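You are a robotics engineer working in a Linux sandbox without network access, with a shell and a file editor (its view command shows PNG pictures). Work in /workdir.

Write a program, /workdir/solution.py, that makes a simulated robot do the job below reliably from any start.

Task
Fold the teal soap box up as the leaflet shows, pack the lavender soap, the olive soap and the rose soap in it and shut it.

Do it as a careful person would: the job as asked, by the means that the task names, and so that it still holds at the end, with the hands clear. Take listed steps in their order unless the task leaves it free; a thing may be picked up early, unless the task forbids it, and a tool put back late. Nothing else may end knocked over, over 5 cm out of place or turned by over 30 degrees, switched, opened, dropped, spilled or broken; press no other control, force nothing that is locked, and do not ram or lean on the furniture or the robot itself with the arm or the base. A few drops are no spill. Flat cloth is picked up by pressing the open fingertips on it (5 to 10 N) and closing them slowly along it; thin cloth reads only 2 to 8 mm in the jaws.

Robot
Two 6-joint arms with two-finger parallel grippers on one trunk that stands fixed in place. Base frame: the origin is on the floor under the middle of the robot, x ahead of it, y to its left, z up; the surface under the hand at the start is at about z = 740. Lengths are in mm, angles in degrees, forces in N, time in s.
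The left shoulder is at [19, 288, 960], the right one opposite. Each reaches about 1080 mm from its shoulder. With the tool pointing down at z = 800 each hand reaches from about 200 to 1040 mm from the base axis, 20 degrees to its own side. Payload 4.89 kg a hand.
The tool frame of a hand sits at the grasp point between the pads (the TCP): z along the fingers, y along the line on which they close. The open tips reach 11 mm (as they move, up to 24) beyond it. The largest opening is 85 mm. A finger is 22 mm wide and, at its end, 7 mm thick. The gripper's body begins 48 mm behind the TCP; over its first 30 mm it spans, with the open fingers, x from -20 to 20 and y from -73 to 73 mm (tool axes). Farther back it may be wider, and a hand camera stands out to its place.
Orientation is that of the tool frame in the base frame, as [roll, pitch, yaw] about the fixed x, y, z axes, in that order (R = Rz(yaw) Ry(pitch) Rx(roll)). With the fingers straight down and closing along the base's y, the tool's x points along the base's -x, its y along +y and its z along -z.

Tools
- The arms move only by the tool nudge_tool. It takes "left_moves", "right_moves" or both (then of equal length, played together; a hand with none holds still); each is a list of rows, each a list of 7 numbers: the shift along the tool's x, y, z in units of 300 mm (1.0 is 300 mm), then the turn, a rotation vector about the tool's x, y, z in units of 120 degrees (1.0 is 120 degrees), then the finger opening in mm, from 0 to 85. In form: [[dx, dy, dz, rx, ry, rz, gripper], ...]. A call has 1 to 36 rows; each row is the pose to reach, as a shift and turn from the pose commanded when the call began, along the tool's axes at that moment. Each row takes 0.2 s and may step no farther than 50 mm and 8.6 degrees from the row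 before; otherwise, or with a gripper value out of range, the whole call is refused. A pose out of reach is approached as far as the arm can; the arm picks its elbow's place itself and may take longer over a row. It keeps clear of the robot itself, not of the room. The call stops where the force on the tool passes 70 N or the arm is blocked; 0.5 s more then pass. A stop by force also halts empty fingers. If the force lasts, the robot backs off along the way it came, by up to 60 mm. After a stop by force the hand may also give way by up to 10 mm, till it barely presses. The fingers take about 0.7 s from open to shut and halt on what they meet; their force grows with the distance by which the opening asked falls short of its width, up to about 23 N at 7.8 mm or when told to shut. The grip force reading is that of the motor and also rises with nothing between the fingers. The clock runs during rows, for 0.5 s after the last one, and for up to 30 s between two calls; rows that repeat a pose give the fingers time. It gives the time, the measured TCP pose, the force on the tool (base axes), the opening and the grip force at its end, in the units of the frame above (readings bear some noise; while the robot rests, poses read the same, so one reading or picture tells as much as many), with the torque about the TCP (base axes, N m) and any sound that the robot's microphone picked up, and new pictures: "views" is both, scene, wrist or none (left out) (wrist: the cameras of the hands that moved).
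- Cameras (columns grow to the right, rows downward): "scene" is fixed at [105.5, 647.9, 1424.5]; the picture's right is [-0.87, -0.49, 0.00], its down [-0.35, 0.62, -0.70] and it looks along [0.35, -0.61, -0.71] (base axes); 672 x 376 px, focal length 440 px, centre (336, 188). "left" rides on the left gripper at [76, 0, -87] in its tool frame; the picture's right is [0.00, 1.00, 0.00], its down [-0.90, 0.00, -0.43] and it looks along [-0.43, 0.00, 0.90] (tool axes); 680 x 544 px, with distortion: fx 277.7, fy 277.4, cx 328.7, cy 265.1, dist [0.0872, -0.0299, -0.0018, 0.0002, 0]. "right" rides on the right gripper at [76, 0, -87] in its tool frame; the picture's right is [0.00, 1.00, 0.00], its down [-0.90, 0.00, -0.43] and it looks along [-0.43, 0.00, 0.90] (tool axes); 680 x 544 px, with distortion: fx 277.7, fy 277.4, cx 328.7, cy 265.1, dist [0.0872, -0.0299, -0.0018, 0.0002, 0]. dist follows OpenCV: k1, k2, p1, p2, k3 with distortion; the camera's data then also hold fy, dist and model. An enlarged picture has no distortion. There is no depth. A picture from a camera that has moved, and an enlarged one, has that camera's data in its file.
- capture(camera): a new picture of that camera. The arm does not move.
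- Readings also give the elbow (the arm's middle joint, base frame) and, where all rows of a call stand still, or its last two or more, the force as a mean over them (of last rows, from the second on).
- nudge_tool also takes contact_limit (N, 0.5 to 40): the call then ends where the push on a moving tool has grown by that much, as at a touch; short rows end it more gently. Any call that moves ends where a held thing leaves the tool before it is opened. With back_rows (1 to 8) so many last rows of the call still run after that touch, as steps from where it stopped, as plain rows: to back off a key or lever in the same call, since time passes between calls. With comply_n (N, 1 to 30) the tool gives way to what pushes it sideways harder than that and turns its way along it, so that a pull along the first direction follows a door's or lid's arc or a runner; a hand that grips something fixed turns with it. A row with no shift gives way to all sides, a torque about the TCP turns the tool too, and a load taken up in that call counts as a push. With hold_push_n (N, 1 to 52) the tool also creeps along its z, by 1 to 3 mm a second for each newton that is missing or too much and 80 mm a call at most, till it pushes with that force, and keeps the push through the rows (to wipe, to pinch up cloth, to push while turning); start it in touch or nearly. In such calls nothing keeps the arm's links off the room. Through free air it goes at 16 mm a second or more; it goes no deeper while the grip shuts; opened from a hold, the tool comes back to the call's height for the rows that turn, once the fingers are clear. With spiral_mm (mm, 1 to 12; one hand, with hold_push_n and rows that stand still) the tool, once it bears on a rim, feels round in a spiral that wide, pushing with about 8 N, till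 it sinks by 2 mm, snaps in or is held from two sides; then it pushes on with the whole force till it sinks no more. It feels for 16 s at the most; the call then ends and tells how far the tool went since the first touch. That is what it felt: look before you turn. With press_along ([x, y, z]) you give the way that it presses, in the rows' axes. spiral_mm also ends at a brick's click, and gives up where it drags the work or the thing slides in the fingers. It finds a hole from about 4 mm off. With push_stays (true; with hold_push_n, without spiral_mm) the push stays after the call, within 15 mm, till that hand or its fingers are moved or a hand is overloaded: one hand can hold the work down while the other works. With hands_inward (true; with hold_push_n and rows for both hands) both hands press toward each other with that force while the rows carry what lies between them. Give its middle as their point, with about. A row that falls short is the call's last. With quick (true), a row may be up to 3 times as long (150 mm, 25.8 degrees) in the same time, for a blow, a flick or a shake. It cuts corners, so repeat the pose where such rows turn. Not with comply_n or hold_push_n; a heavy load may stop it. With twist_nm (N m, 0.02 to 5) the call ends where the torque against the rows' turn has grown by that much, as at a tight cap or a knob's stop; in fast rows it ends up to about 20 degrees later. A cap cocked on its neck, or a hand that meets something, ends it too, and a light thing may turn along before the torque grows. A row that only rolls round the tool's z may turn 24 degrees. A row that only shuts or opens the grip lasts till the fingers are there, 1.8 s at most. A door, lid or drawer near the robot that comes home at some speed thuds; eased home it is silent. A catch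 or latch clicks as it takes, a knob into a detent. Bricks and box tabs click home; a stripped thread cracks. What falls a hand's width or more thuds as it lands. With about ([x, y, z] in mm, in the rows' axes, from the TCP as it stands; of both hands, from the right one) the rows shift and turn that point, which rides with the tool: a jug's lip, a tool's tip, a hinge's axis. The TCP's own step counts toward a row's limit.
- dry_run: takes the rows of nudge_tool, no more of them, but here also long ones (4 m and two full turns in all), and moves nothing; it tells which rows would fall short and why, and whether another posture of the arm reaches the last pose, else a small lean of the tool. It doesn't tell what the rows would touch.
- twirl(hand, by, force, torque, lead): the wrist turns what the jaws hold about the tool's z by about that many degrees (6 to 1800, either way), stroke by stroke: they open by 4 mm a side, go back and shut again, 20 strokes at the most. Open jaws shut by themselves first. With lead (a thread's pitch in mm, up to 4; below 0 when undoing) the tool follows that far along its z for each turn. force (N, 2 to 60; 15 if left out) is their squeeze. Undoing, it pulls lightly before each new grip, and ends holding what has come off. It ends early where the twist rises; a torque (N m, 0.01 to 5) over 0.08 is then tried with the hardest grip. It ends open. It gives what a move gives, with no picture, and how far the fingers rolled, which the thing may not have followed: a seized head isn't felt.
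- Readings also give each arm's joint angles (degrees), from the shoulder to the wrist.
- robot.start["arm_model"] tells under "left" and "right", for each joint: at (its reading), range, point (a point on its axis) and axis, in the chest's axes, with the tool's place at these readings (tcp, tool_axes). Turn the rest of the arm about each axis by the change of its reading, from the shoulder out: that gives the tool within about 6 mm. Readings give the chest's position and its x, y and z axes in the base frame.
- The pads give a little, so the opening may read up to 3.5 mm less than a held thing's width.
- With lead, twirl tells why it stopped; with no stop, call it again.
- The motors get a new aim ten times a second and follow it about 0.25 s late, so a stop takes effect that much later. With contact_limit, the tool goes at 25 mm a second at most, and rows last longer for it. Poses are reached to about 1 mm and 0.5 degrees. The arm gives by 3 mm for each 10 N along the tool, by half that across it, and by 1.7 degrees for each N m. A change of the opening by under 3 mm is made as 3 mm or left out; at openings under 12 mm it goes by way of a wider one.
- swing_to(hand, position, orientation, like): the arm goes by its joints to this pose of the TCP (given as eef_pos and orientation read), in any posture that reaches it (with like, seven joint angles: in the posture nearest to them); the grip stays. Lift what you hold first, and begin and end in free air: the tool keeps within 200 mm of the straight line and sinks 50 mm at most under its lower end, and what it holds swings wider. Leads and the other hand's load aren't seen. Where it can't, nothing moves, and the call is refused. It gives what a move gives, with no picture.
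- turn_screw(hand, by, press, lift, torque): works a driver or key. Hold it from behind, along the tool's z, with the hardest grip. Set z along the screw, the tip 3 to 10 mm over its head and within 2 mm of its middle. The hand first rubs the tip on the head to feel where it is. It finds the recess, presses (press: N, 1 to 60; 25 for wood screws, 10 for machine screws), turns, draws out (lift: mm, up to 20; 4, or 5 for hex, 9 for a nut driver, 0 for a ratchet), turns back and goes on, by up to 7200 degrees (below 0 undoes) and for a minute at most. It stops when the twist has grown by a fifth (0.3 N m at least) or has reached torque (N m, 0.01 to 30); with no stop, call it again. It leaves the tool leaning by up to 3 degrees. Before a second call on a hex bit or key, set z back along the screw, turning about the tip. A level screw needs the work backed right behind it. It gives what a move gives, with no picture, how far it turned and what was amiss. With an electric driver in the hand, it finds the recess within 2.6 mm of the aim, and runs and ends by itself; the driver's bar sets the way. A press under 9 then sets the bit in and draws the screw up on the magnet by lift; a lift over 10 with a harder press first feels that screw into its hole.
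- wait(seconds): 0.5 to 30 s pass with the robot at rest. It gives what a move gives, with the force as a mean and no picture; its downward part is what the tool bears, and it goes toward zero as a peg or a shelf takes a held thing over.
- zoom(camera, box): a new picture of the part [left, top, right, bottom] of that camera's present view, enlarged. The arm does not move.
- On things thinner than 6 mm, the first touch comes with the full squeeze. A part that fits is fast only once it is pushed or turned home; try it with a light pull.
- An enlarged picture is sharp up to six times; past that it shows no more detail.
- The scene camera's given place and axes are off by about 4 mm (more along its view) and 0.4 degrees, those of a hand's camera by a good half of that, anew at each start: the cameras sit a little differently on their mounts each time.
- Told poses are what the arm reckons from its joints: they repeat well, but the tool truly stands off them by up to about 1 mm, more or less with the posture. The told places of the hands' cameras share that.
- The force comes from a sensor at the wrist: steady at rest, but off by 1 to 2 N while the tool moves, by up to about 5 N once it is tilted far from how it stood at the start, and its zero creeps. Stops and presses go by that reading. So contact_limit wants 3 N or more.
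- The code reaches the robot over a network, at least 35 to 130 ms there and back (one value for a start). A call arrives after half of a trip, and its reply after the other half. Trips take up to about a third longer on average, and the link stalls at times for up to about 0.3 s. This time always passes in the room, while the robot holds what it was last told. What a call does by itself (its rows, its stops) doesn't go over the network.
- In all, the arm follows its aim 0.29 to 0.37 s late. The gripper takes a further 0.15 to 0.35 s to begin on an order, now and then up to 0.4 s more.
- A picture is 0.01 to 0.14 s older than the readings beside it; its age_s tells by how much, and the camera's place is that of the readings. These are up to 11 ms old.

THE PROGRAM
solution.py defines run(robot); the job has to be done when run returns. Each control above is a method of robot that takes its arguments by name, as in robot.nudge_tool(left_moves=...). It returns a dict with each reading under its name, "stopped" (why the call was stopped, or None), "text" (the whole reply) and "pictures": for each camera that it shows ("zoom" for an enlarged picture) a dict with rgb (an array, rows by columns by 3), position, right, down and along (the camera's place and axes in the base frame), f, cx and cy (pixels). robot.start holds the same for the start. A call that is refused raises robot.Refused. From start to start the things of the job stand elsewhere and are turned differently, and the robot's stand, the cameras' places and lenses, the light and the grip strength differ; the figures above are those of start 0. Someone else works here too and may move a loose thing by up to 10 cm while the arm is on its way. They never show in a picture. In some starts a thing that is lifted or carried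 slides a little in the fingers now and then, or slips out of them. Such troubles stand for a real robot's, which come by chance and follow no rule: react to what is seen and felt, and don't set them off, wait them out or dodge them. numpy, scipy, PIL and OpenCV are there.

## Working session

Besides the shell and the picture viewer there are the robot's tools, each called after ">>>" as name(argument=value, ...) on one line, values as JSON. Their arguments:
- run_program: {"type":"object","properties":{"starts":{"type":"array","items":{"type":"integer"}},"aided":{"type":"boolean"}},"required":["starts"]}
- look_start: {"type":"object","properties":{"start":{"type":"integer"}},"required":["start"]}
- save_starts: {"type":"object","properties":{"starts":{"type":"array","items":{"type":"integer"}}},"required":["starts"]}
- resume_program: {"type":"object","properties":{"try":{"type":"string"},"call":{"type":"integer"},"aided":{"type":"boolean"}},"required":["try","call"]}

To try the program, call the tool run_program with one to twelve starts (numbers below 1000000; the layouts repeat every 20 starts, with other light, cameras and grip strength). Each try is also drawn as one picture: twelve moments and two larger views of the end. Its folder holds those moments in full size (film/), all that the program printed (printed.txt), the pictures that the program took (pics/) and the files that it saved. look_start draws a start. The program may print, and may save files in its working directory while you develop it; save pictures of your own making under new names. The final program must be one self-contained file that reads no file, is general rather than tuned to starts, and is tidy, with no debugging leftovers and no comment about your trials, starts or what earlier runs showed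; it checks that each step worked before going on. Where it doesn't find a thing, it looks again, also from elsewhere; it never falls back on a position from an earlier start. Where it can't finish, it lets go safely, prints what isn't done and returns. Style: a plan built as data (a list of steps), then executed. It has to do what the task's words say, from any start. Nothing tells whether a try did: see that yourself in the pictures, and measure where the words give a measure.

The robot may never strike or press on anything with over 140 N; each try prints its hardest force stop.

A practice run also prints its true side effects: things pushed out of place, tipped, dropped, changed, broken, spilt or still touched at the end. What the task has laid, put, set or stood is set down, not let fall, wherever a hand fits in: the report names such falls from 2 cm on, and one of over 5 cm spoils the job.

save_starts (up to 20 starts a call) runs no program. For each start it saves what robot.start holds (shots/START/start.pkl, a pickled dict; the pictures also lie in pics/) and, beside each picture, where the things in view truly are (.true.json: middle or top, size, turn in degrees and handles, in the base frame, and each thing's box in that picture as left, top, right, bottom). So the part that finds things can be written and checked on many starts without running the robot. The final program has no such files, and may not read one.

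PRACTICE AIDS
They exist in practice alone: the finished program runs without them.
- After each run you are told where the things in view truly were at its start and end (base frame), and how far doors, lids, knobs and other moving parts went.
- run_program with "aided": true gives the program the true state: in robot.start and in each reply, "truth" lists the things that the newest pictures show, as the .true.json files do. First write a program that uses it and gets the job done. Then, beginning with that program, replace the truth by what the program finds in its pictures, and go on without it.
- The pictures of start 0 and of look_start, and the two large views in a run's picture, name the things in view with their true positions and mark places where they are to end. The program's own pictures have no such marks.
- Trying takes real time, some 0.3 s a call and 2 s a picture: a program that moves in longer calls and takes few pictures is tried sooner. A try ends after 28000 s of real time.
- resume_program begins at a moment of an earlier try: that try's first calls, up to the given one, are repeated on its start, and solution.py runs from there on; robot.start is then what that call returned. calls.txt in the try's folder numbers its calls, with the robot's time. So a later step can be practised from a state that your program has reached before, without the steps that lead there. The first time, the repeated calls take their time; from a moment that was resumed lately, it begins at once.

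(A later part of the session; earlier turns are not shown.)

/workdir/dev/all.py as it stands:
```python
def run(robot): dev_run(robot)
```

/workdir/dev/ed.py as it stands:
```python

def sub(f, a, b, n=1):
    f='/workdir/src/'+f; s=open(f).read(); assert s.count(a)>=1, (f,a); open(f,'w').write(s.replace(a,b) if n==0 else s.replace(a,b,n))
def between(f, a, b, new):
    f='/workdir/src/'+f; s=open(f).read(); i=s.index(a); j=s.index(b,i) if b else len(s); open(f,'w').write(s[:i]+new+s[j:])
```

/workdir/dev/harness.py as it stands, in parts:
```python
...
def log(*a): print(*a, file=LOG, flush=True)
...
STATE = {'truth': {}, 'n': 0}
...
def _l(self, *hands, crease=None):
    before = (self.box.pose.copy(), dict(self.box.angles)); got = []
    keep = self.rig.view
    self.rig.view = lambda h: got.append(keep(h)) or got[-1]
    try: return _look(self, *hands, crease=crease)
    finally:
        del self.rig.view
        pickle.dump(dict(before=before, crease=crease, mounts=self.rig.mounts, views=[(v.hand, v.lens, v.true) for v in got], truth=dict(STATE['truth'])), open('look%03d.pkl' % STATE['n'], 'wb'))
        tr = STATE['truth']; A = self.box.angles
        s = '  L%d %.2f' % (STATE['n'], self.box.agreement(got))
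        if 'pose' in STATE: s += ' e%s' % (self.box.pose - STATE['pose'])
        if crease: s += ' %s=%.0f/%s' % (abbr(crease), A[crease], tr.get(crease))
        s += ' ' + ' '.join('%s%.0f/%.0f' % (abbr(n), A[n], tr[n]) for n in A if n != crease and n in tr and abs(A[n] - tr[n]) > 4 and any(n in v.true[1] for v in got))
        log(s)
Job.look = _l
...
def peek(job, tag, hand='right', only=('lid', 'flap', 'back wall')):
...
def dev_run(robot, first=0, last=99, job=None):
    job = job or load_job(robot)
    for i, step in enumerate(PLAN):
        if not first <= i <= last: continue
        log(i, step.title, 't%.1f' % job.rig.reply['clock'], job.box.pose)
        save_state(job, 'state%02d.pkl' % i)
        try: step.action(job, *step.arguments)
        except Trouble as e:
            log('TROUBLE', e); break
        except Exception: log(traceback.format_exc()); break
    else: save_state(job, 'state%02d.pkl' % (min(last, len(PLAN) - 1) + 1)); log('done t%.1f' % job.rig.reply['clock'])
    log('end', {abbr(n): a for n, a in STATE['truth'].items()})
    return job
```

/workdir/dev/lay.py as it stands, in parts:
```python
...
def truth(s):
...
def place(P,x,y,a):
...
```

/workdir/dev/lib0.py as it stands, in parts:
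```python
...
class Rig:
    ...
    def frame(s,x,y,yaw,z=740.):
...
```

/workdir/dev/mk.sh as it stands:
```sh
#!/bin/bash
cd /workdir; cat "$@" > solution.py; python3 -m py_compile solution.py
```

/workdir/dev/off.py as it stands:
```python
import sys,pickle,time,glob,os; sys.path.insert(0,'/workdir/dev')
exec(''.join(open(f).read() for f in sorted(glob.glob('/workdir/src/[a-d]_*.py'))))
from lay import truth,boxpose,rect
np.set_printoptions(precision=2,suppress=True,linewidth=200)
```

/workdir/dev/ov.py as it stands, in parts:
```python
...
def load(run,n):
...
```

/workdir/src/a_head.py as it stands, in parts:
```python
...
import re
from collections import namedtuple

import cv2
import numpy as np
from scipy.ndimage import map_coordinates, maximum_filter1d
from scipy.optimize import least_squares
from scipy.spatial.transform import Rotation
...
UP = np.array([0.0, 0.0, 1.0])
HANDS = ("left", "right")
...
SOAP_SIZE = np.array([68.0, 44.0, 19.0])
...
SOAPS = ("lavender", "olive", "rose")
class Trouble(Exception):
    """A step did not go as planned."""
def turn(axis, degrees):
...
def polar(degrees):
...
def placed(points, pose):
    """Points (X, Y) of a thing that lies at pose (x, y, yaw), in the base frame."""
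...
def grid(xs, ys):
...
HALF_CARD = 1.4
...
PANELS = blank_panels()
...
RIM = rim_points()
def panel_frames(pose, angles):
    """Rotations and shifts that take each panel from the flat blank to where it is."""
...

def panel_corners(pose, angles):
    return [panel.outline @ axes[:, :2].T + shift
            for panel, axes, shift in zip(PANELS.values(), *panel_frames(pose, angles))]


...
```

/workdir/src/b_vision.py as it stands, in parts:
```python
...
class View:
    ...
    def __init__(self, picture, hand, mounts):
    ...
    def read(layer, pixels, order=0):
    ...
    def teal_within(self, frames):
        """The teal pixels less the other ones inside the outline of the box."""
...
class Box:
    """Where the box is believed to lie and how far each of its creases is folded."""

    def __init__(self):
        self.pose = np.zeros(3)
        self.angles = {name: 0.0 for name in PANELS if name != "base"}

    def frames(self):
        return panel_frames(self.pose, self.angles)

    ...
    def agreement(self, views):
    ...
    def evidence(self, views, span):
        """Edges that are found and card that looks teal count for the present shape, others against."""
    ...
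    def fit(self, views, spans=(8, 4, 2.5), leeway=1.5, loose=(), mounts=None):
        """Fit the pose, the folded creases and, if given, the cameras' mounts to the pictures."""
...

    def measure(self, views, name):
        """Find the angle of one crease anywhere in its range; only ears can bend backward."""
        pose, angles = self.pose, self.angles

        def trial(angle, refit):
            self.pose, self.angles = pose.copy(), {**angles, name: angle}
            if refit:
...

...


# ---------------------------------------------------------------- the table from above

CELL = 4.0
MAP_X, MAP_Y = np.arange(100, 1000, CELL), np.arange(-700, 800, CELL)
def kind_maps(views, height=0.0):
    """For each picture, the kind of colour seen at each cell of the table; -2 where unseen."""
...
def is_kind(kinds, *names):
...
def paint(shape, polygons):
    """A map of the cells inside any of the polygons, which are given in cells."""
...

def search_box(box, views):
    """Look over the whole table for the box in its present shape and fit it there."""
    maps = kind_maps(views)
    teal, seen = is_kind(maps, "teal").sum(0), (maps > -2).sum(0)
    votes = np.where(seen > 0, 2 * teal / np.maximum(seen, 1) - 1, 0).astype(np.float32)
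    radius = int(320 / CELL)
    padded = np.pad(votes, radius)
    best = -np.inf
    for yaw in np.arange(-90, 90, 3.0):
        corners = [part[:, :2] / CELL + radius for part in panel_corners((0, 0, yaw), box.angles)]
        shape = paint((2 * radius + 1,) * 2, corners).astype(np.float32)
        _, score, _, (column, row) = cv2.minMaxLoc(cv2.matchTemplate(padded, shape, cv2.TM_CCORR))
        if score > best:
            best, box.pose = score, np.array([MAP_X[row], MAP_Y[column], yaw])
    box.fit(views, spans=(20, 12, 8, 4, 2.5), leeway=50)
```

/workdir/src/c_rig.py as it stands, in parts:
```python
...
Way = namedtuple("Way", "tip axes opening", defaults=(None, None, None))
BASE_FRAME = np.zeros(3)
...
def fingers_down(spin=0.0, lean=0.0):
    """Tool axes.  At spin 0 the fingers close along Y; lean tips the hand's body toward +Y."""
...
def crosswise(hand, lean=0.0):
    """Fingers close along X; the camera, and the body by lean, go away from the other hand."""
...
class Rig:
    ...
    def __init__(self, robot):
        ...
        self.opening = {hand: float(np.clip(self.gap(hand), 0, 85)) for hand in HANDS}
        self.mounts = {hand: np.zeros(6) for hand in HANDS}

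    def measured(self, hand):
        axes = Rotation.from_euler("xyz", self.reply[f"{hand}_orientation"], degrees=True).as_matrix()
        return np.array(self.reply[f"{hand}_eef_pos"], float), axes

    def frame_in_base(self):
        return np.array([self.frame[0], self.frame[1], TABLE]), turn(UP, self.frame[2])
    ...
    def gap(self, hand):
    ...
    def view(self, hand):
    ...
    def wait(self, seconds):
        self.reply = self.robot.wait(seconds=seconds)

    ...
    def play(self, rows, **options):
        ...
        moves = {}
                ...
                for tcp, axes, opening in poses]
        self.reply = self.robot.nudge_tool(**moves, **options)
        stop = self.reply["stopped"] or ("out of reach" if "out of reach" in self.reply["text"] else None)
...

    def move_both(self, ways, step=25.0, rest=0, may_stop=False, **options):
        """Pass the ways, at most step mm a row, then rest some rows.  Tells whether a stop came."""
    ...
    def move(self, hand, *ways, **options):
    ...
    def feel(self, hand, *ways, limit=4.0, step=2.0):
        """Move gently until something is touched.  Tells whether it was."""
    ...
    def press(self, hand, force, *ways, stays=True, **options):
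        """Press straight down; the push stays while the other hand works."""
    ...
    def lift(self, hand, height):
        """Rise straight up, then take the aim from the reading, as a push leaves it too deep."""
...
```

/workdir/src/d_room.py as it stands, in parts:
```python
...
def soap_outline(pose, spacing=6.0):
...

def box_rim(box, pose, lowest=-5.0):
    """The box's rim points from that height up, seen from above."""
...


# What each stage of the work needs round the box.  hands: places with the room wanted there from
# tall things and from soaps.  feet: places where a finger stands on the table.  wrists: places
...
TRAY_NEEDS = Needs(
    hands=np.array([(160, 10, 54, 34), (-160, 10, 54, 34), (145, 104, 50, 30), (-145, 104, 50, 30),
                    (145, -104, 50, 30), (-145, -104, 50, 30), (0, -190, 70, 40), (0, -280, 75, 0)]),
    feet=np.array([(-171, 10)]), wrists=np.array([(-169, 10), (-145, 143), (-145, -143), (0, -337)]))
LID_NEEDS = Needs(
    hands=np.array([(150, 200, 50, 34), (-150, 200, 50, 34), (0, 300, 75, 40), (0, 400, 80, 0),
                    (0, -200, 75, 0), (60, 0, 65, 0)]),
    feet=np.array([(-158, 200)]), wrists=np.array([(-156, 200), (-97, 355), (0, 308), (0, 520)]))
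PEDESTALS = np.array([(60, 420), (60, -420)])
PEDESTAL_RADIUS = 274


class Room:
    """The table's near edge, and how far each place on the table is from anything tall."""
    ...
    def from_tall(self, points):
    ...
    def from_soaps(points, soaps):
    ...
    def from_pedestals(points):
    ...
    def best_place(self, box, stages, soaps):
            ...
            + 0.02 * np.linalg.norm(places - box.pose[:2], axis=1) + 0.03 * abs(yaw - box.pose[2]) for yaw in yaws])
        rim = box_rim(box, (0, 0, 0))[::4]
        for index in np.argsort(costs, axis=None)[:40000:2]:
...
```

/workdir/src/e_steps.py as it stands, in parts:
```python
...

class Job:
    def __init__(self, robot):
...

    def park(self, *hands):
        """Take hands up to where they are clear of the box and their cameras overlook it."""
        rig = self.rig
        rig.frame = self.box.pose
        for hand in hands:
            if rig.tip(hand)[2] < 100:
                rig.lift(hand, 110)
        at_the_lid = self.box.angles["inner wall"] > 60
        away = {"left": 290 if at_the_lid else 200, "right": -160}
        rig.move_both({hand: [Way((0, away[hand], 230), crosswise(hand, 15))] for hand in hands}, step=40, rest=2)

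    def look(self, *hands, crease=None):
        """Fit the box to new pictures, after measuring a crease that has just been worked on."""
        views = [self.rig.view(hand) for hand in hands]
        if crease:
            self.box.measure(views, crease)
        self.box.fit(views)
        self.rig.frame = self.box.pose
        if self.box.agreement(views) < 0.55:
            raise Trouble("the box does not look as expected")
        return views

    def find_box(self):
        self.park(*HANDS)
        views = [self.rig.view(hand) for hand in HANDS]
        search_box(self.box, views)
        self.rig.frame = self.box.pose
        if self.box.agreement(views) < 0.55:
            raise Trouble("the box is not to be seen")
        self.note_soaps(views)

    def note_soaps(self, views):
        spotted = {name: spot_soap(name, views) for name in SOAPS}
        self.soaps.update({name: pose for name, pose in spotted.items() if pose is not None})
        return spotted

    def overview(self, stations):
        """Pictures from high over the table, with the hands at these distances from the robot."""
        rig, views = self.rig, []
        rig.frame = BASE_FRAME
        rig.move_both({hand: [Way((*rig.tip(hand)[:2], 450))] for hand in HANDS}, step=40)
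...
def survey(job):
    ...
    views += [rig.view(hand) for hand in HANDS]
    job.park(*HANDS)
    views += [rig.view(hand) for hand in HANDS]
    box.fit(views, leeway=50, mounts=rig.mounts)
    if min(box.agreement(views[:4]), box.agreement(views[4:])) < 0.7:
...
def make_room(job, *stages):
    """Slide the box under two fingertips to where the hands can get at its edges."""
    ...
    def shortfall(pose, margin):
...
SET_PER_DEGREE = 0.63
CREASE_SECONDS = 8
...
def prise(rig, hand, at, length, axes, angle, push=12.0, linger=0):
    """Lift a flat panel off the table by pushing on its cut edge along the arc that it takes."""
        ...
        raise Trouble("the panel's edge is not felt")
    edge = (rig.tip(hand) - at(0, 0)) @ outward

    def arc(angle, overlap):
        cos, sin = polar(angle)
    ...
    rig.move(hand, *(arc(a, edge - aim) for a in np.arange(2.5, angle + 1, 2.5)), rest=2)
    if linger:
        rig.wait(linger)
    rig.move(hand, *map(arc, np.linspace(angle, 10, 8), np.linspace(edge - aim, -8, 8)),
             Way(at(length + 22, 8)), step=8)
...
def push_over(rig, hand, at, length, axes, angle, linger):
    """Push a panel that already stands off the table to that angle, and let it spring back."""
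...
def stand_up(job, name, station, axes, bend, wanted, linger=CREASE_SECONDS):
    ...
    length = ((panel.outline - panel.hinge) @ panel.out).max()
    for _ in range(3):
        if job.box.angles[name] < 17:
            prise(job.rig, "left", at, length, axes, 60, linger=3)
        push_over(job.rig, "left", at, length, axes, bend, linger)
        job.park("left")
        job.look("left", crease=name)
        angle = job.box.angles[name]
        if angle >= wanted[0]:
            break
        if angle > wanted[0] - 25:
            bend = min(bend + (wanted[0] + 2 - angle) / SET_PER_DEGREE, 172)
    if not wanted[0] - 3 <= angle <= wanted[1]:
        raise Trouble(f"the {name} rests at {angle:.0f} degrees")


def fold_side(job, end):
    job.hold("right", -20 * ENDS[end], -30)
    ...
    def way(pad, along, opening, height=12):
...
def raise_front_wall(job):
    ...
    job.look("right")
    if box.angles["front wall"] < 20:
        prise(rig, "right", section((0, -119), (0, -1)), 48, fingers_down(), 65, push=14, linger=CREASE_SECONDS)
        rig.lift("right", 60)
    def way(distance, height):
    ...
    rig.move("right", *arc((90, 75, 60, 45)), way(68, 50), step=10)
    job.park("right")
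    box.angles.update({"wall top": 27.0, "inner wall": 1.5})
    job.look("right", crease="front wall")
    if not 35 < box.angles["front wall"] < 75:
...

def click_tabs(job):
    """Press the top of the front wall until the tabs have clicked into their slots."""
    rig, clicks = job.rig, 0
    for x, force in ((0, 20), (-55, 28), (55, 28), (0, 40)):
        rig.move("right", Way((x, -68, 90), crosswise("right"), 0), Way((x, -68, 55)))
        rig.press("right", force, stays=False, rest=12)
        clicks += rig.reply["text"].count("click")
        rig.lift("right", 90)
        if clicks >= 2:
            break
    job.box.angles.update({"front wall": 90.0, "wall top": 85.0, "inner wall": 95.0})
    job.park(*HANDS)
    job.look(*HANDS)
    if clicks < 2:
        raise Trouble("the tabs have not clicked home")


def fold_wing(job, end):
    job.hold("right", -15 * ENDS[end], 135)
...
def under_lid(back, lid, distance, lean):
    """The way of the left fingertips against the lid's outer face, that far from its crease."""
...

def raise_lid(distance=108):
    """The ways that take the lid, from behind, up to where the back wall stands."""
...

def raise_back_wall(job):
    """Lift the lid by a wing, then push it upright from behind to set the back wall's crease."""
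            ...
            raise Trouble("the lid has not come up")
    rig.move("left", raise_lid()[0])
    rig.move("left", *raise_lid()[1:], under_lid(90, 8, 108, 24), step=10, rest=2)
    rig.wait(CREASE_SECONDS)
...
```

```bash
cd /workdir && python3 - <<'E'
exec(open('dev/off.py').read())
import inspect,lay; print(inspect.getsource(lay.truth))
o=[]
for s in range(20):
    T=truth(s)
    o.append([min(round(np.hypot(T[n+' soap']['centre'][0]-60,T[n+' soap']['centre'][1]+420)) for n in SOAPS), min(T[n+' soap']['centre'][0] for n in SOAPS)])
print(o)
E
sed -n 1,5p runs/034_start3/calls.txt; python3 - <<'E'
import pickle
for r in ('034_start3','034_start15'):
    print(pickle.load(open('/workdir/runs/%s/state02.pkl'%r,'rb'))[0]['room'][0])
E
```

```text
def truth(s):
    T={}
    for f in glob.glob(f'/workdir/shots/{s}/pics/*.true.json'):
        d=json.load(open(f)); d=d if isinstance(d,list) else d.get('things',d)
        for t in d: T[t['name']]=t
    return T

[[459, 477.0], [427, 445.0], [515, 459.0], [351, 400.0], [422, 400.0], [416, 431.0], [381, 412.0], [393, 393.0], [501, 424.0], [512, 509.0], [327, 360.0], [360, 320.0], [448, 380.0], [309, 328.0], [399, 312.0], [354, 327.0], [441, 417.0], [422, 309.0], [369, 339.0], [453, 373.0]]
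1 1.9 s nudge_tool
2 4.2 s nudge_tool
3 4.3 s capture
4 4.4 s capture
5 6.5 s nudge_tool
292.0
240.0
```

```bash
cd /workdir && git init -q 2>/dev/null; echo -e "runs\nshots\nstart0\n__pycache__" > .gitignore; git add -A >/dev/null 2>&1; git -c user.name=a -c user.email=a@b commit -qm wip; python3 - <<'E'
exec(open('dev/ed.py').read())
sub('a_head.py','from collections import namedtuple\n','from collections import namedtuple\nfrom itertools import product\n')
sub('a_head.py','import least_squares','import least_squares, minimize')
between('b_vision.py','    def measure(self','# ---------------------------------------------------------------- the table from above','''    def varied(self, pose=None, angles=()):
        return Box(self.pose if pose is None else pose, {**self.angles, **dict(angles)})

    def measured(self, views, *names):
        """The box with these creases measured anywhere in their range; only ears bend backward."""
        box = self
        if len(names) > 1:
            shapes = product(np.arange(0.5, 110, 15), repeat=len(names))
            box = max((self.varied(angles=zip(names, shape)) for shape in shapes), key=lambda b: b.evidence(views, 5))
        for name in names:
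            trials = [box.varied(angles={name: angle}) for angle in np.arange(-34.5 if "ear" in name else -2, 135, 2.5)]
            scores = np.array([trial.evidence(views, 3.5) for trial in trials])
            peaks = sorted(np.flatnonzero(scores == maximum_filter1d(scores, 7)), key=lambda peak: -scores[peak])[:3]
            for peak in peaks:
                trials[peak].fit(views, spans=(5, 2.5), loose=names)
            box = max((trials[peak] for peak in peaks), key=lambda b: b.evidence(views, 2))
        return box


''')
between('b_vision.py','    def __init__(self):\n        self.pose = np.zeros(3)','    def frames','''    def __init__(self, pose=(0, 0, 0), angles=None):
        self.pose = np.array(pose, float)
        self.angles = angles or {name: 0.0 for name in PANELS if name != "base"}

    def become(self, other):
        self.pose, self.angles = other.pose, other.angles

''')
between('b_vision.py','def search_box',None,'''def search_box(box, views):
    """Look over the whole table for a box of that shape."""
    maps = kind_maps(views)
    teal, seen = is_kind(maps, "teal").sum(0), (maps > -2).sum(0)
    votes = np.where(seen > 0, 2 * teal / np.maximum(seen, 1) - 1, 0).astype(np.float32)
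    radius = int(320 / CELL)
    padded = np.pad(votes, radius)
    matches = []
    for yaw in np.arange(-90, 90, 3.0):
        corners = [part[:, :2] / CELL + radius for part in panel_corners((0, 0, yaw), box.angles)]
        shape = paint((2 * radius + 1,) * 2, corners).astype(np.float32)
        _, score, _, (column, row) = cv2.minMaxLoc(cv2.matchTemplate(padded, shape, cv2.TM_CCORR))
        matches.append((score, (MAP_X[row], MAP_Y[column], yaw)))

    def misfit(pose):
        return -sum(view.teal_within(panel_frames(pose, box.angles)) for view in views)

    fits = [minimize(misfit, guess, method="Nelder-Mead", options={
        "initial_simplex": guess + np.vstack([np.zeros(3), np.diag([25, 25, 8])]), "xatol": 1, "fatol": 50})
        for guess in (np.array(max(matches)[1]), box.pose)]
    found = box.varied(min(fits, key=lambda fit: fit.fun).x)
    found.fit(views, spans=(12, 8, 4, 2.5), leeway=50)
    return found
''')
E
cat > dev/t4.py <<'E'
exec(open('/workdir/dev/ov.py').read())
from multiprocessing import Pool
def one(a):
    run,n,names=a
    b,views,d,tp=load(run,n); out=[]
    for seed in range(4):
        rng=np.random.default_rng(n+100*seed); t=time.time()
        c=b.varied(tp+np.array([*(100*polar(rng.uniform(0,360))),rng.normal()*12])*(seed>0),{k:rng.uniform(0,90) if seed>1 else b.angles[k] for k in names})
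        best=max((x.measured(views,*names) for x in (c,search_box(c,views))),key=lambda x:x.evidence(views,2))
        if best.agreement(views)<0.8: best=search_box(best,views).measured(views,*names)
        print(run,n,best.pose-tp,np.array([best.angles[k]-d['truth'][k] for k in names]),'%.2f %.1fs'%(best.agreement(views),time.time()-t),flush=True)
Pool(2).map(one,[('034_start3',30,('far wing',)),('034_start3',43,()),('034_start3',55,('back wall','lid','flap')),('031_start13',32,('front wall','wall top','inner wall')),('034_start3',57,('back wall','lid'))],1)
E
time OMP_NUM_THREADS=1 python3 dev/t4.py
```

```text
034_start3 43 [-0.27  0.38 -0.16] [] 0.94 0.7s
034_start3 43 [-0.27  0.38 -0.16] [] 0.94 0.7s
034_start3 43 [-0.27  0.38 -0.16] [] 0.94 0.7s
034_start3 30 [-0.41  0.17  0.16] [3.16] 0.92 2.4s
034_start3 43 [-0.27  0.38 -0.16] [] 0.94 0.7s
034_start3 30 [-0.41  0.17  0.16] [3.16] 0.92 2.3s
034_start3 30 [-0.39  0.18  0.17] [3.19] 0.92 2.1s
034_start3 30 [-0.38  0.19  0.18] [3.2] 0.92 2.3s
034_start3 55 [-0.4   0.77 -0.13] [ 4.01 -5.15  8.04] 0.95 17.3s
031_start13 32 [ 0.58  0.36 -0.03] [ -0.46 -22.38  12.9 ] 0.97 16.1s
034_start3 55 [-0.4   0.74 -0.13] [ 3.89 -4.96  0.69] 0.95 16.7s
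031_start13 32 [ 0.6   0.34 -0.02] [ -2.2  -10.19   0.3 ] 0.95 16.6s
034_start3 55 [-0.4   0.77 -0.13] [ 4.01 -5.16  8.04] 0.95 16.2s
031_start13 32 [ 0.58  0.36 -0.03] [ -0.46 -22.38  12.9 ] 0.97 15.9s
034_start3 55 [-0.4   0.78 -0.13] [ 4.01 -5.16  8.04] 0.95 16.8s
031_start13 32 [ 0.6   0.34 -0.02] [ -2.2  -10.19   0.3 ] 0.95 16.2s
034_start3 57 [ 0.38  0.78 -0.07] [ 56.16 -20.75] 0.96 5.7s
034_start3 57 [ 0.34  0.76 -0.08] [ 55.41 -20.13] 0.96 5.4s
034_start3 57 [ 0.33  0.78 -0.09] [ 55.38 -20.11] 0.96 5.4s
034_start3 57 [ 0.33  0.78 -0.09] [ 55.38 -20.11] 0.96 5.4sbash: git: command not found

real	1m32.546s
user	2m45.528s
sys	0m0.312s
```

```bash
cd /workdir && cp -r src src_034 && python3 - <<'E'
exec(open('dev/ed.py').read())
sub('b_vision.py','''        """The box with these creases measured anywhere in their range; only ears bend backward."""
        box = self
        if len(names) > 1:
            shapes = product(np.arange(0.5, 110, 15), repeat=len(names))
''','''        """The box with these creases measured anywhere in their range."""
        box = self
        if len(names) > 1:
            shapes = product(*(crease_range(name, 15) for name in names))
''')
sub('b_vision.py','for angle in np.arange(-34.5 if "ear" in name else -2, 135, 2.5)]','for angle in crease_range(name, 2.5)]')
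sub('a_head.py','''def panel_corners(''','''def crease_range(name, step):
    """Angles at which a crease may be found: ears can bend backward, walls stop at the sides."""
    return np.arange(-34.5 if name.endswith("ear") else 0.5, 92 if name in ("front wall", "back wall") else 125, step)


def panel_corners(''')
sub('c_rig.py','''        self.mounts = {hand: np.zeros(6) for hand in HANDS}
''','''        self.mounts = {hand: np.zeros(6) for hand in HANDS}
        self.clicks = 0

    def call(self, control, **arguments):
        self.reply = getattr(self.robot, control)(**arguments)
        self.clicks += sum(line.count("click") for line in self.reply["text"].splitlines() if "heard" in line)
''')
sub('c_rig.py','self.reply = self.robot.wait(seconds=seconds)','self.call("wait", seconds=seconds)')
sub('c_rig.py','self.reply = self.robot.nudge_tool(**moves, **options)','self.call("nudge_tool", **moves, **options)')
between('e_steps.py','    def park(self','    def note_soaps','''    def park(self, *hands):
        """Take hands up to where they are clear of the box and their cameras overlook it."""
        rig, angles = self.rig, self.box.angles
        rig.frame = self.box.pose
        for hand in hands:
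            if rig.tip(hand)[2] < 100:
                rig.lift(hand, 110)
        lid_raised = angles["back wall"] > 15
        away = {"left": 290 if angles["inner wall"] > 60 and not lid_raised else 200, "right": -160}
        height = {"left": 280 if lid_raised else 230, "right": 230}
        rig.move_both({hand: [Way((0, away[hand], height[hand]), crosswise(hand, 15))] for hand in hands},
                      step=40, rest=2)

    def adopt(self, box, views):
        if box.agreement(views) < AGREEMENT:
            raise Trouble("the box does not look as expected")
        self.box.become(box)
        self.rig.frame = box.pose

    def look(self, *hands, crease=None):
        """Fit the box to new pictures and measure a crease that has just been worked on."""
        views = [self.rig.view(hand) for hand in hands]
        box = self.box.varied()
        if crease:
            box = box.measured(views, crease)
        box.fit(views)
        self.adopt(box, views)
        return views

    def find_box(self, *creases):
        """Search for the box when it may have moved, and measure creases that are in doubt."""
        self.park(*HANDS)
        views = [self.rig.view(hand) for hand in HANDS]
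        box = search_box(self.box, views).measured(views, *creases)
        if box.agreement(views) < 0.8:
            views += self.overview((self.box.pose[0],))
            box = search_box(box, views).measured(views, *creases)
            self.park(*HANDS)
        self.adopt(box, views)
        self.note_soaps(views)

''')
sub('e_steps.py','class Job:','AGREEMENT = 0.62\n\n\nclass Job:')
sub('e_steps.py','''    search_box(box, views)
    if box.agreement(views) < 0.3:''','''    box.become(search_box(box, views))
    if box.agreement(views) < 0.3:''')
sub('e_steps.py','''    edge = (rig.tip(hand) - at(0, 0)) @ outward
''','''    edge = (rig.tip(hand) - at(0, 0)) @ outward
    log("   edge %.1f floor %.1f aim %.1f"%(edge-length,floor,aim-length),rig.force(hand))
''')
sub('e_steps.py','''    if linger:
        rig.wait(linger)
    rig.move(hand, *map(arc''','''    log("   arc",rig.force(hand))
    if linger:
        rig.wait(linger)
    rig.move(hand, *map(arc''')
between('e_steps.py','    for _ in range(3):\n        if job.box.angles[name] < 17','def fold_side','''    for _ in range(4):
        if job.box.angles[name] >= wanted[0]:
            break
        if job.box.angles[name] < 17:
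            prise(job.rig, "left", at, length, axes, 60, linger=3)
        push_over(job.rig, "left", at, length, axes, bend, linger)
        job.park("left")
        job.look("left", crease=name)
        short = wanted[0] - job.box.angles[name]
        if 0 < short < 25:
            bend = min(bend + (short + 2) / SET_PER_DEGREE, 172)
    if not wanted[0] - 3 <= job.box.angles[name] <= wanted[1]:
        raise Trouble(f"the {name} rests at {job.box.angles[name]:.0f} degrees")


''')
sub('e_steps.py','''    for _ in range(3):
        outside =''','''    for _ in range(3):
        if job.box.angles[name] >= 80:
            break
        outside =''')
sub('e_steps.py','''        angle = job.box.angles[name]
        if angle >= 80:
            break
        gap -= 3 if angle > 60 else 0
    if not 75 <= angle <= 108:
        raise Trouble(f"the {name} rests at {angle:.0f} degrees")
''','''        gap -= 3 if job.box.angles[name] > 60 else 0
    if not 75 <= job.box.angles[name] <= 108:
        raise Trouble(f"the {name} rests at {job.box.angles[name]:.0f} degrees")
''')
sub('e_steps.py','if box.angles["front wall"] < 20:\n','if box.angles["front wall"] + box.angles["wall top"] < 17:\n')
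sub('e_steps.py','''    job.park("right")
    box.angles.update({"wall top": 27.0, "inner wall": 1.5})
    job.look("right", crease="front wall")''','''    job.park(*HANDS)
    box.angles.update({"wall top": 27.0, "inner wall": 4.0})
    job.look(*HANDS, crease="front wall")''')
between('e_steps.py','def click_tabs','def fold_wing','''def click_tabs(job):
    """Press the top of the front wall until both tabs have clicked into their slots."""
    rig = job.rig
    for x, force in ((0, 20), (-55, 28), (55, 28), (0, 40)):
        rig.move("right", Way((x, -68, 90), crosswise("right"), 0), Way((x, -68, 55)))
        rig.press("right", force, stays=False, rest=12)
        rig.lift("right", 90)
        if rig.clicks >= 2:
            break
    job.box.angles.update({"front wall": 89.5, "wall top": 87.0, "inner wall": 92.0})
    job.park(*HANDS)
    job.look(*HANDS)
    if rig.clicks < 2:
        raise Trouble("the tabs have not clicked home")


''')
between('e_steps.py','def raise_lid','def raise_back_wall','''def raise_lid(lid):
    """The ways that take the lid, from behind, up to where the back wall stands."""
    return [Way((0, 300, 45), crosswise("left", 45), 0), Way((0, 255, 42)),
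            *(under_lid(back, lid + 3, 108, np.interp(back + lid, (45, 90, 130), (45, 25, 42)))
              for back in np.linspace(30, 90, 9))]


''')
between('e_steps.py','    rig.move("left", raise_lid()[0])\n    rig.move("left", *raise_lid()[1:], under_lid(90, 8',None,'''    rig.move("left", raise_lid(0)[0])
    rig.move("left", *raise_lid(0)[1:], under_lid(90, 8, 108, 24), step=10, rest=2)
    rig.wait(CREASE_SECONDS)
    rig.move("left", *raise_lid(0)[::-1], step=15)
    job.park(*HANDS)
    job.look(*HANDS, crease="back wall")
    if box.angles["back wall"] < 35:
        raise Trouble("the back wall has not come up")
''')
between('d_room.py','def box_rim','# What each stage','''def box_rim(box, pose):
    """The box's rim points with the box at that pose."""
    axes, shifts = (part[RIM.panel] for part in panel_frames(pose, box.angles))
    return np.einsum("nij,nj->ni", axes, RIM.point) + shifts


''')
sub('d_room.py','rim = box_rim(box, (0, 0, 0))[::4]','rim = box_rim(box, (0, 0, 0))[::4, :2]')
E
rm src/f_plan.py
cat > src/f_pack.py <<'E'


# ---------------------------------------------------------------- packing

# A grip in the soap's frame: spin 90 takes it by its length, spin 0 by its width.
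Grip = namedtuple("Grip", "tip axes span")
FLOOR = 2 * HALF_CARD


def relative(pose, frame):
    """A soap's pose in that frame, with the smaller of the two turns that describe it."""
    return np.array([*(pose[:2] - frame[:2]) @ turn(UP, frame[2])[:2, :2], (pose[2] - frame[2] + 90) % 180 - 90])


def slot_pose(box, slot):
    return np.array([*placed((slot, 1.5), box.pose), box.pose[2] + 90])


def in_box(box, pose):
    return (np.abs(relative(pose, box.pose)[:2]) < (100, 68)).all()


def obstacles(job, name):
    """Points on the box and on the other soaps, in the base frame with heights from the table."""
    rim = box_rim(job.box, job.box.pose)
    others = [soap_outline(pose) for other, pose in job.soaps.items() if other != name]
    return np.vstack([rim, (rim * (1, 1, 0.5))[rim[:, 2] < 50],
                      *(np.c_[outline, np.full(len(outline), SOAP_SIZE[2] + FLOOR)] for outline in others)])


def locate_soap(job, name):
    """Bring the open right hand over a soap and look, until it is seen to lie still there."""
    rig = job.rig
    for _ in range(6):
        if name not in job.soaps:
            job.park(*HANDS)
            job.note_soaps([rig.view(hand) for hand in HANDS])
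        if name not in job.soaps:
            job.note_soaps(job.overview((380, 520, 660)))
            job.park(*HANDS)
            continue
        expected = job.soaps.pop(name)
        rig.frame = np.array([*expected[:2], job.box.pose[2]])
        lean = np.clip((12 - Room.from_pedestals(expected[:2])) / LEAN_REACH, 0, 30)
        outward = np.subtract(expected[:2], PEDESTALS[1])
        tilt = turn(np.cross(UP, (*outward / np.linalg.norm(outward), 0)) @ turn(UP, rig.frame[2]), lean)
        rig.move("right", Way((0, 0, 140), tilt @ fingers_down(), 82), step=35, rest=2)
        seen = job.note_soaps([rig.view("right")])[name]
        if seen is not None and np.linalg.norm(seen[:2] - expected[:2]) < 20:
            return seen
    raise Trouble(f"the {name} soap is not to be found")


def choose_grip(job, name, pose, bottom):
    """The plainest grip for which the open hand has room: upright and by the length if it can be."""
    spin_to_base = turn(UP, pose[2])
    points = (obstacles(job, name) - (*pose[:2], 0)) @ spin_to_base
    camera_side = placed((-1, -0.3), (0, 0, job.box.pose[2] - pose[2]))
    choices = []
    for (spin, span), pitch, height in product(((90, SOAP_SIZE[0]), (0, SOAP_SIZE[1])), range(-30, 31, 10), (2, 6)):
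        axes = max((fingers_down(spin + flip) for flip in (0, 180)), key=lambda axes: axes[:2, 0] @ camera_side)
        axes = axes @ turn((0, 1, 0), pitch)
        tip = (bottom + height + 11 * abs(polar(pitch)[1])) * UP
        across, along, beyond = ((points - tip) @ axes).T
        clear = np.max([np.abs(across) - np.interp(-beyond, (37, 59), (11, 20)), beyond,
                        np.abs(along) - span / 2 - 6 - np.interp(-beyond, (0, 6, 37, 45), (7, 12.5, 13, 30))], 0).min()
        wrist = pose[:2] - (spin_to_base @ axes[:, 2])[:2] * np.degrees(LEAN_REACH)
        room = min(clear, Room.from_pedestals(wrist), 2)
        choices.append((10 * room - abs(pitch) / 5 - height / 2 + spin / 9, Grip(tip, axes, span)))
    return max(choices, key=lambda choice: choice[0])[1]


def free_place(job, name, pose):
    """A place on the table near that pose at which a soap can be taken in any way."""
    places = grid(MAP_X[::3], MAP_Y[::3]).reshape(-1, 2)
    places = places[np.linalg.norm(places - pose[:2], axis=1) < 330]
    crowding = np.linalg.norm(places[:, None] - obstacles(job, name)[None, ::4, :2], axis=2).min(1)
    room = np.min([crowding - 85, job.room.from_tall(places) - 100, Room.from_pedestals(places) - 20,
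                   places[:, 0] - job.room.edge - 70, -(places - job.box.pose[:2]) @ polar(job.box.pose[2] + 90)], 0)
    best = np.argmax(10 * np.minimum(room, 0) - np.linalg.norm(places - pose[:2], axis=1))
    return np.array([*places[best], pose[2]])


def with_soap(grip, pose, rise=0.0, opening=None):
    """The way of the hand, in the base frame, for a soap at that pose and so much above its bed."""
    spin = turn(UP, pose[2])
    return Way((*pose[:2], 0) + spin @ grip.tip + rise * UP, spin @ grip.axes, opening)


def carry_ways(job, name, grip, start, goal):
    """Ways that keep a soap as low as the things between its two places allow."""
    points = obstacles(job, name)
    poses = np.linspace(start, goal, 2 + int(np.linalg.norm(goal[:2] - start[:2]) / 15))
    tops = [points[Room.from_soaps(points[:, :2], [pose]) < 18, 2].max(initial=0) for pose in poses]
    return [with_soap(grip, pose, top + 11) for pose, top in zip(poses, maximum_filter1d(tops, 3))]


def set_down(rig):
    """Lower what the right hand holds until it rests, let go of it and rise."""
    x, y, _ = rig.tip("right")
    rig.feel("right", Way((x, y, -2)), limit=5, step=4)
    rig.move("right", Way(opening=min(rig.gap("right") + 10, 85)), rest=3)
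    rig.lift("right", 70)


def move_soap(job, name, pose, slot):
    """Take a soap to its slot or, if it could not be taken by its length, to a free place."""
    rig, box = job.rig, job.box
    grip = choose_grip(job, name, pose, FLOOR * in_box(box, pose))
    if grip.span == SOAP_SIZE[0] and grip.axes[2, 2] < -0.99:
        goal = slot_pose(box, slot)
        goal[2] = pose[2] + (box.pose[2] + 180 - np.degrees(np.arctan2(*with_soap(grip, pose).axes[1::-1, 0])) + 180) % 360 - 180
    else:
        goal = free_place(job, name, pose)
    log("   grip",pose,grip.tip,grip.span,grip.axes[2,2],goal)

    def holds():
        return abs(rig.gap("right") - grip.span) < 5

    rig.frame = BASE_FRAME
    rig.move("right", with_soap(grip, pose, 100, grip.span + 13), with_soap(grip, pose, 55), step=35)
    if rig.feel("right", with_soap(grip, pose, 1), limit=6, step=5):
        log("   blocked",rig.tip("right"))
        rig.lift("right", 100)
        return
    rig.move("right", with_soap(grip, pose, opening=grip.span - 8), rest=5)
    log("   held",rig.gap("right"),rig.force("right"))
    if holds():
        lost = rig.move("right", *carry_ways(job, name, grip, pose, goal), rest=1, may_stop=True)
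        log("   carried",lost,rig.gap("right"),rig.force("right"),rig.tip("right"))
        job.soaps[name] = np.array([*rig.tip("right")[:2], goal[2]])
    if holds():
        set_down(rig)
    else:
        rig.move("right", Way(opening=grip.span + 8), rest=3)
        rig.lift("right", 70)


def pack(job, name, slot):
    """Put a soap in its slot; one that slips, or lands askew, is looked for and taken again."""
    for _ in range(7):
        job.park("right")
        job.note_soaps(job.look(*HANDS))
        pose = locate_soap(job, name)
        off = relative(pose, slot_pose(job.box, slot))
        log("   soap",off)
        if (np.abs(off) < (11, 6, 7)).all():
            return
        move_soap(job, name, pose, slot)
    raise Trouble(f"the {name} soap does not get to its place")


SLOTS = dict(zip(SOAPS, (-57, 0, 57)))


def check_soaps(job):
    for name, slot in SLOTS.items():
        pack(job, name, slot)


# ---------------------------------------------------------------- shutting

LID_TOP = 47.9


def shut(job):
    """Bring the lid down with the left hand while the right steers the flap in behind the front wall."""
    rig, box = job.rig, job.box

    def lid_at(rise):
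        return under_lid(90.5, 89.5 - rise, 64 + rise / 10, 42)

    def guide(y, height):
        return Way((0, y - 11, height), crosswise("right"), 0)

    job.park(*HANDS)
    job.look(*HANDS)
    rig.move("right", Way((0, -62, 100), crosswise("right", 40), 0), Way((0, -61, 57)))
    rig.press("right", 20)
    lid = max(box.angles["lid"], 0)
    rig.move("left", raise_lid(lid)[0])
    rig.move("left", *raise_lid(lid)[1:], under_lid(90.5, max(lid, 12), 95, 32), under_lid(90.5, max(lid, 24), 75, 40),
             lid_at(min(55, 90 - lid)), lid_at(45), step=10, rest=2)
    peek(job, "45")
    rig.lift("right", 75)
    rig.move("right", Way((0, -125, 80)), guide(-105, 80))
    rig.move("left", lid_at(38), lid_at(32), lid_at(27), step=5, rest=2)
    peek(job, "27")
    rig.move("right", guide(-85, 72), guide(-70, 65), guide(-59, 60), step=6, rest=2)
    peek(job, "tuck")
    rig.move_both({"left": [lid_at(23), lid_at(19)], "right": [guide(-59, 51), guide(-59, 50.5)]}, step=2, rest=2)
    peek(job, "19")
    rig.move("left", lid_at(15), lid_at(11), step=1.5, rest=2)
    peek(job, "11")
    rig.move("right", guide(-90, 60), Way((0, -130, 120)), step=10)
    peek(job, "off")
    rig.move("left", lid_at(5), lid_at(1.5), step=1.5, rest=3)
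    peek(job, "0")
    rig.move("left", Way(rig.tip("left") + 10 * UP), step=3)
    box.angles.update({"back wall": 88.0, "lid": 92.0, "flap": 88.0})
    job.park(*HANDS)
    job.look(*HANDS)


def press_lid_flush(job):
    """Feel how high the front of the lid stands, and press it down until it stays level."""
    rig = job.rig
    for depth in (1.5, 3, 5, 7):
        rig.wait(6)
        rig.move("right", Way((0, -44, 120), crosswise("right"), 0), Way((0, -44, 75)))
        touched = rig.feel("right", Way((0, -44, 58)), Way((0, -44, LID_TOP - 8)), limit=3, step=1.5)
        proud = rig.tip("right")[2] - LID_TOP
        peek(job, "proud %.1f"%proud)
        if touched and proud < 1.5:
            job.park(*HANDS)
            job.look(*HANDS)
            return
        rig.feel("right", Way((0, -44, LID_TOP - depth)), limit=15, step=1.5)
        rig.lift("right", 75)
    raise Trouble("the lid does not stay shut")
E
cat > src/g_plan.py <<'E'


# ---------------------------------------------------------------- the plan

# creases are those in doubt when the step goes wrong; needs is the room it wants round the box.
Step = namedtuple("Step", "title action arguments creases needs", defaults=((), (), None))
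FRONT = ("front wall", "wall top", "inner wall")
PLAN = [
    Step("look over the table", survey),
    Step("slide the blank to where there is room", make_room, (TRAY_NEEDS, LID_NEEDS)),
    *(Step(f"fold the {end} side up", fold_side, (end,), [f"{end} side"], TRAY_NEEDS) for end in ("far", "near")),
    *(Step(f"fold the {end} {row} ear in", fold_ear, (end, row), [f"{end} {row} ear"], TRAY_NEEDS)
      for end, row in (("near", "back"), ("far", "back"), ("far", "front"), ("near", "front"))),
    Step("raise the front wall", raise_front_wall, (), FRONT[:2], TRAY_NEEDS),
    Step("tuck the inner wall in over the ears", tuck_inner_wall, (), FRONT),
    Step("click the tabs home", click_tabs),
    Step("make room for the work on the lid", make_room, (LID_NEEDS,)),
    *(Step(f"fold the {end} wing up", fold_wing, (end,), [f"{end} wing"], LID_NEEDS) for end in ("far", "near")),
    Step("crease the flap", crease_flap, (), ["flap"], LID_NEEDS),
    Step("raise the back wall", raise_back_wall, (), ["back wall"]),
    *(Step(f"pack the {name} soap", pack, (name, slot)) for name, slot in SLOTS.items()),
    Step("see that all soaps lie in their places", check_soaps),
    Step("shut the lid", shut, (), ["back wall", "lid", "flap"]),
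    Step("press the lid flush", press_lid_flush, (), ["back wall", "lid"]),
]
ATTEMPTS = 4


def let_go(job):
    """Set down a soap that is held, release any card and take both hands up."""
    rig = job.rig
    rig.frame = job.box.pose
    for hand in HANDS:
        rig.aim[hand] = rig.measured(hand)
        if rig.gap(hand) > rig.opening[hand] + 1.5:
            if hand == "right" and rig.gap(hand) > SOAP_SIZE[1] - 5:
                set_down(rig)
            else:
                rig.move(hand, Way(opening=min(rig.gap(hand) + 14, 85)), rest=4, may_stop=True)
    for hand in HANDS:
        if rig.tip(hand)[2] < 180:
            rig.lift(hand, 200)


def recover(job, step):
    """Find out how things stand after a step has gone wrong."""
    let_go(job)
    if job.room:
        job.find_box(*step.creases)
    if step.needs and job.room.shortfall(step.needs, job.box.pose[:2], job.box.pose[2], job.soaps.values()) > 5:
        make_room(job, step.needs)


def carry_out(job, step):
    for attempt in range(ATTEMPTS):
        try:
            if attempt:
                recover(job, step)
            step.action(job, *step.arguments)
            return True
        except (Trouble, job.rig.robot.Refused) as trouble:
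            print(f"{step.title}: {trouble}")
            log("TROUBLE", trouble)
    return False


def run(robot):
    job = Job(robot)
    for index, step in enumerate(PLAN):
        if not carry_out(job, step):
            try:
                let_go(job)
            except (Trouble, robot.Refused) as trouble:
                print(f"the hands could not be taken clear: {trouble}")
            print("Not done:", "; ".join(step.title for step in PLAN[index:]))
            return
    print("The box is folded, packed and shut.")
E
python3 - <<'E'
exec(open('/workdir/dev/ed.py').read())
sub('d_room.py','PEDESTAL_RADIUS = 274\n','PEDESTAL_RADIUS = 274\nLEAN_REACH = 4.9    # mm by which a wrist moves out for each degree that the hand leans\n')
s=open('/workdir/dev/harness.py').read()
s=s.replace('''        try: step.action(job, *step.arguments)
        except Trouble as e:
            log('TROUBLE', e); break
''','''        try:
            if not carry_out(job, step): break
''')
s=s.replace("s = '  L%d %.2f' % (STATE['n'], self.box.agreement(got))","ag = self.box.agreement(got); s = '  L%d %.2f' % (STATE['n'], ag); n0 = len(s)")
s=s.replace("if 'pose' in STATE: s += ' e%s' % (self.box.pose - STATE['pose'])","e = self.box.pose - STATE.get('pose', self.box.pose)\n        if np.abs(e * (1, 1, 3)).max() > 1.7: s += ' e%s' % e")
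s=s.replace("abs(A[n] - tr[n]) > 4 and any(n in v.true[1] for v in got))\n        log(s)","abs(A[n] - tr[n]) > 8 and any(n in v.true[1] for v in got))\n        if ag < 0.8 or len(s) > n0 + 1: log(s)")
s=s.replace("log(i, step.title, 't%.1f' % job.rig.reply['clock'], job.box.pose)","log(i, step.action.__name__, 't%.1f' % job.rig.reply['clock'])")
open('/workdir/dev/harness.py','w').write(s)
E
dev/mk.sh src/*.py dev/harness.py dev/all.py; python3 -m pyflakes solution.py 2>/dev/null | head
```

```text
(no output)
```

```bash
cd /workdir && python3 - <<'E'
exec(open('dev/ed.py').read())
between('f_pack.py','def set_down','def pack(','''def lower(rig):
    """Lower what the right hand holds until it rests.  Gives the height of the fingertips."""
    x, y, _ = rig.tip("right")
    rig.feel("right", Way((x, y, -2)), limit=5, step=4)
    return rig.tip("right")[2]


def release(rig, opening):
    rig.move("right", Way(opening=opening), rest=3)
    rig.lift("right", 70)


def move_soap(job, name, pose, slot):
    """Take a soap to its slot or, if it cannot be taken by its length, to a free place."""
    rig, box = job.rig, job.box
    grip = choose_grip(job, name, pose, FLOOR * in_box(box, pose))
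    goal = slot_pose(box, slot)
    facing = np.degrees(np.arctan2(-grip.axes[1, 0], -grip.axes[0, 0]))
    goal[2] = pose[2] + (box.pose[2] - pose[2] - facing + 180) % 360 - 180
    if grip.span != SOAP_SIZE[0] or grip.axes[2, 2] > -0.99:
        goal = free_place(job, name, pose)
    ways = carry_ways(job, name, grip, pose, goal)
    log("   grip",pose,grip.tip,grip.span,"%.2f"%grip.axes[2,2],goal)

    def holds():
        return abs(rig.gap("right") - grip.span) < 5

    rig.frame = BASE_FRAME
    rig.move("right", with_soap(grip, pose, 100, grip.span + 13), with_soap(grip, pose, 55), step=35)
    if rig.feel("right", with_soap(grip, pose, 1), limit=6, step=5):
        log("   blocked",rig.tip("right"))
        return rig.lift("right", 100)
    rig.move("right", with_soap(grip, pose, opening=grip.span - 8), rest=5)
    log("   held",rig.gap("right"),rig.force("right"))
    if holds():
        rig.move("right", *ways, rest=1, may_stop=True)
        log("   carried",rig.gap("right"),rig.force("right"),rig.tip("right"),rig.reply["stopped"])
    if holds() and lower(rig) > grip.tip[2] + 15:
        log("   high",rig.tip("right"))
        rig.move("right", *ways[::-1], may_stop=True)
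        lower(rig)
    log("   down",rig.tip("right")[2])
    job.soaps[name] = np.array([*rig.tip("right")[:2], goal[2]])
    release(rig, grip.span + 8)


''')
sub('g_plan.py','''            if hand == "right" and rig.gap(hand) > SOAP_SIZE[1] - 5:
                set_down(rig)
            else:
                rig.move(hand, Way(opening=min(rig.gap(hand) + 14, 85)), rest=4, may_stop=True)
''','''            if hand == "right" and rig.gap(hand) > SOAP_SIZE[1] - 5:
                lower(rig)
            rig.move(hand, Way(opening=min(rig.gap(hand) + 12, 85)), rest=4, may_stop=True)
''')
E
dev/mk.sh src/*.py dev/harness.py dev/all.py
```

```text
(no output)
```

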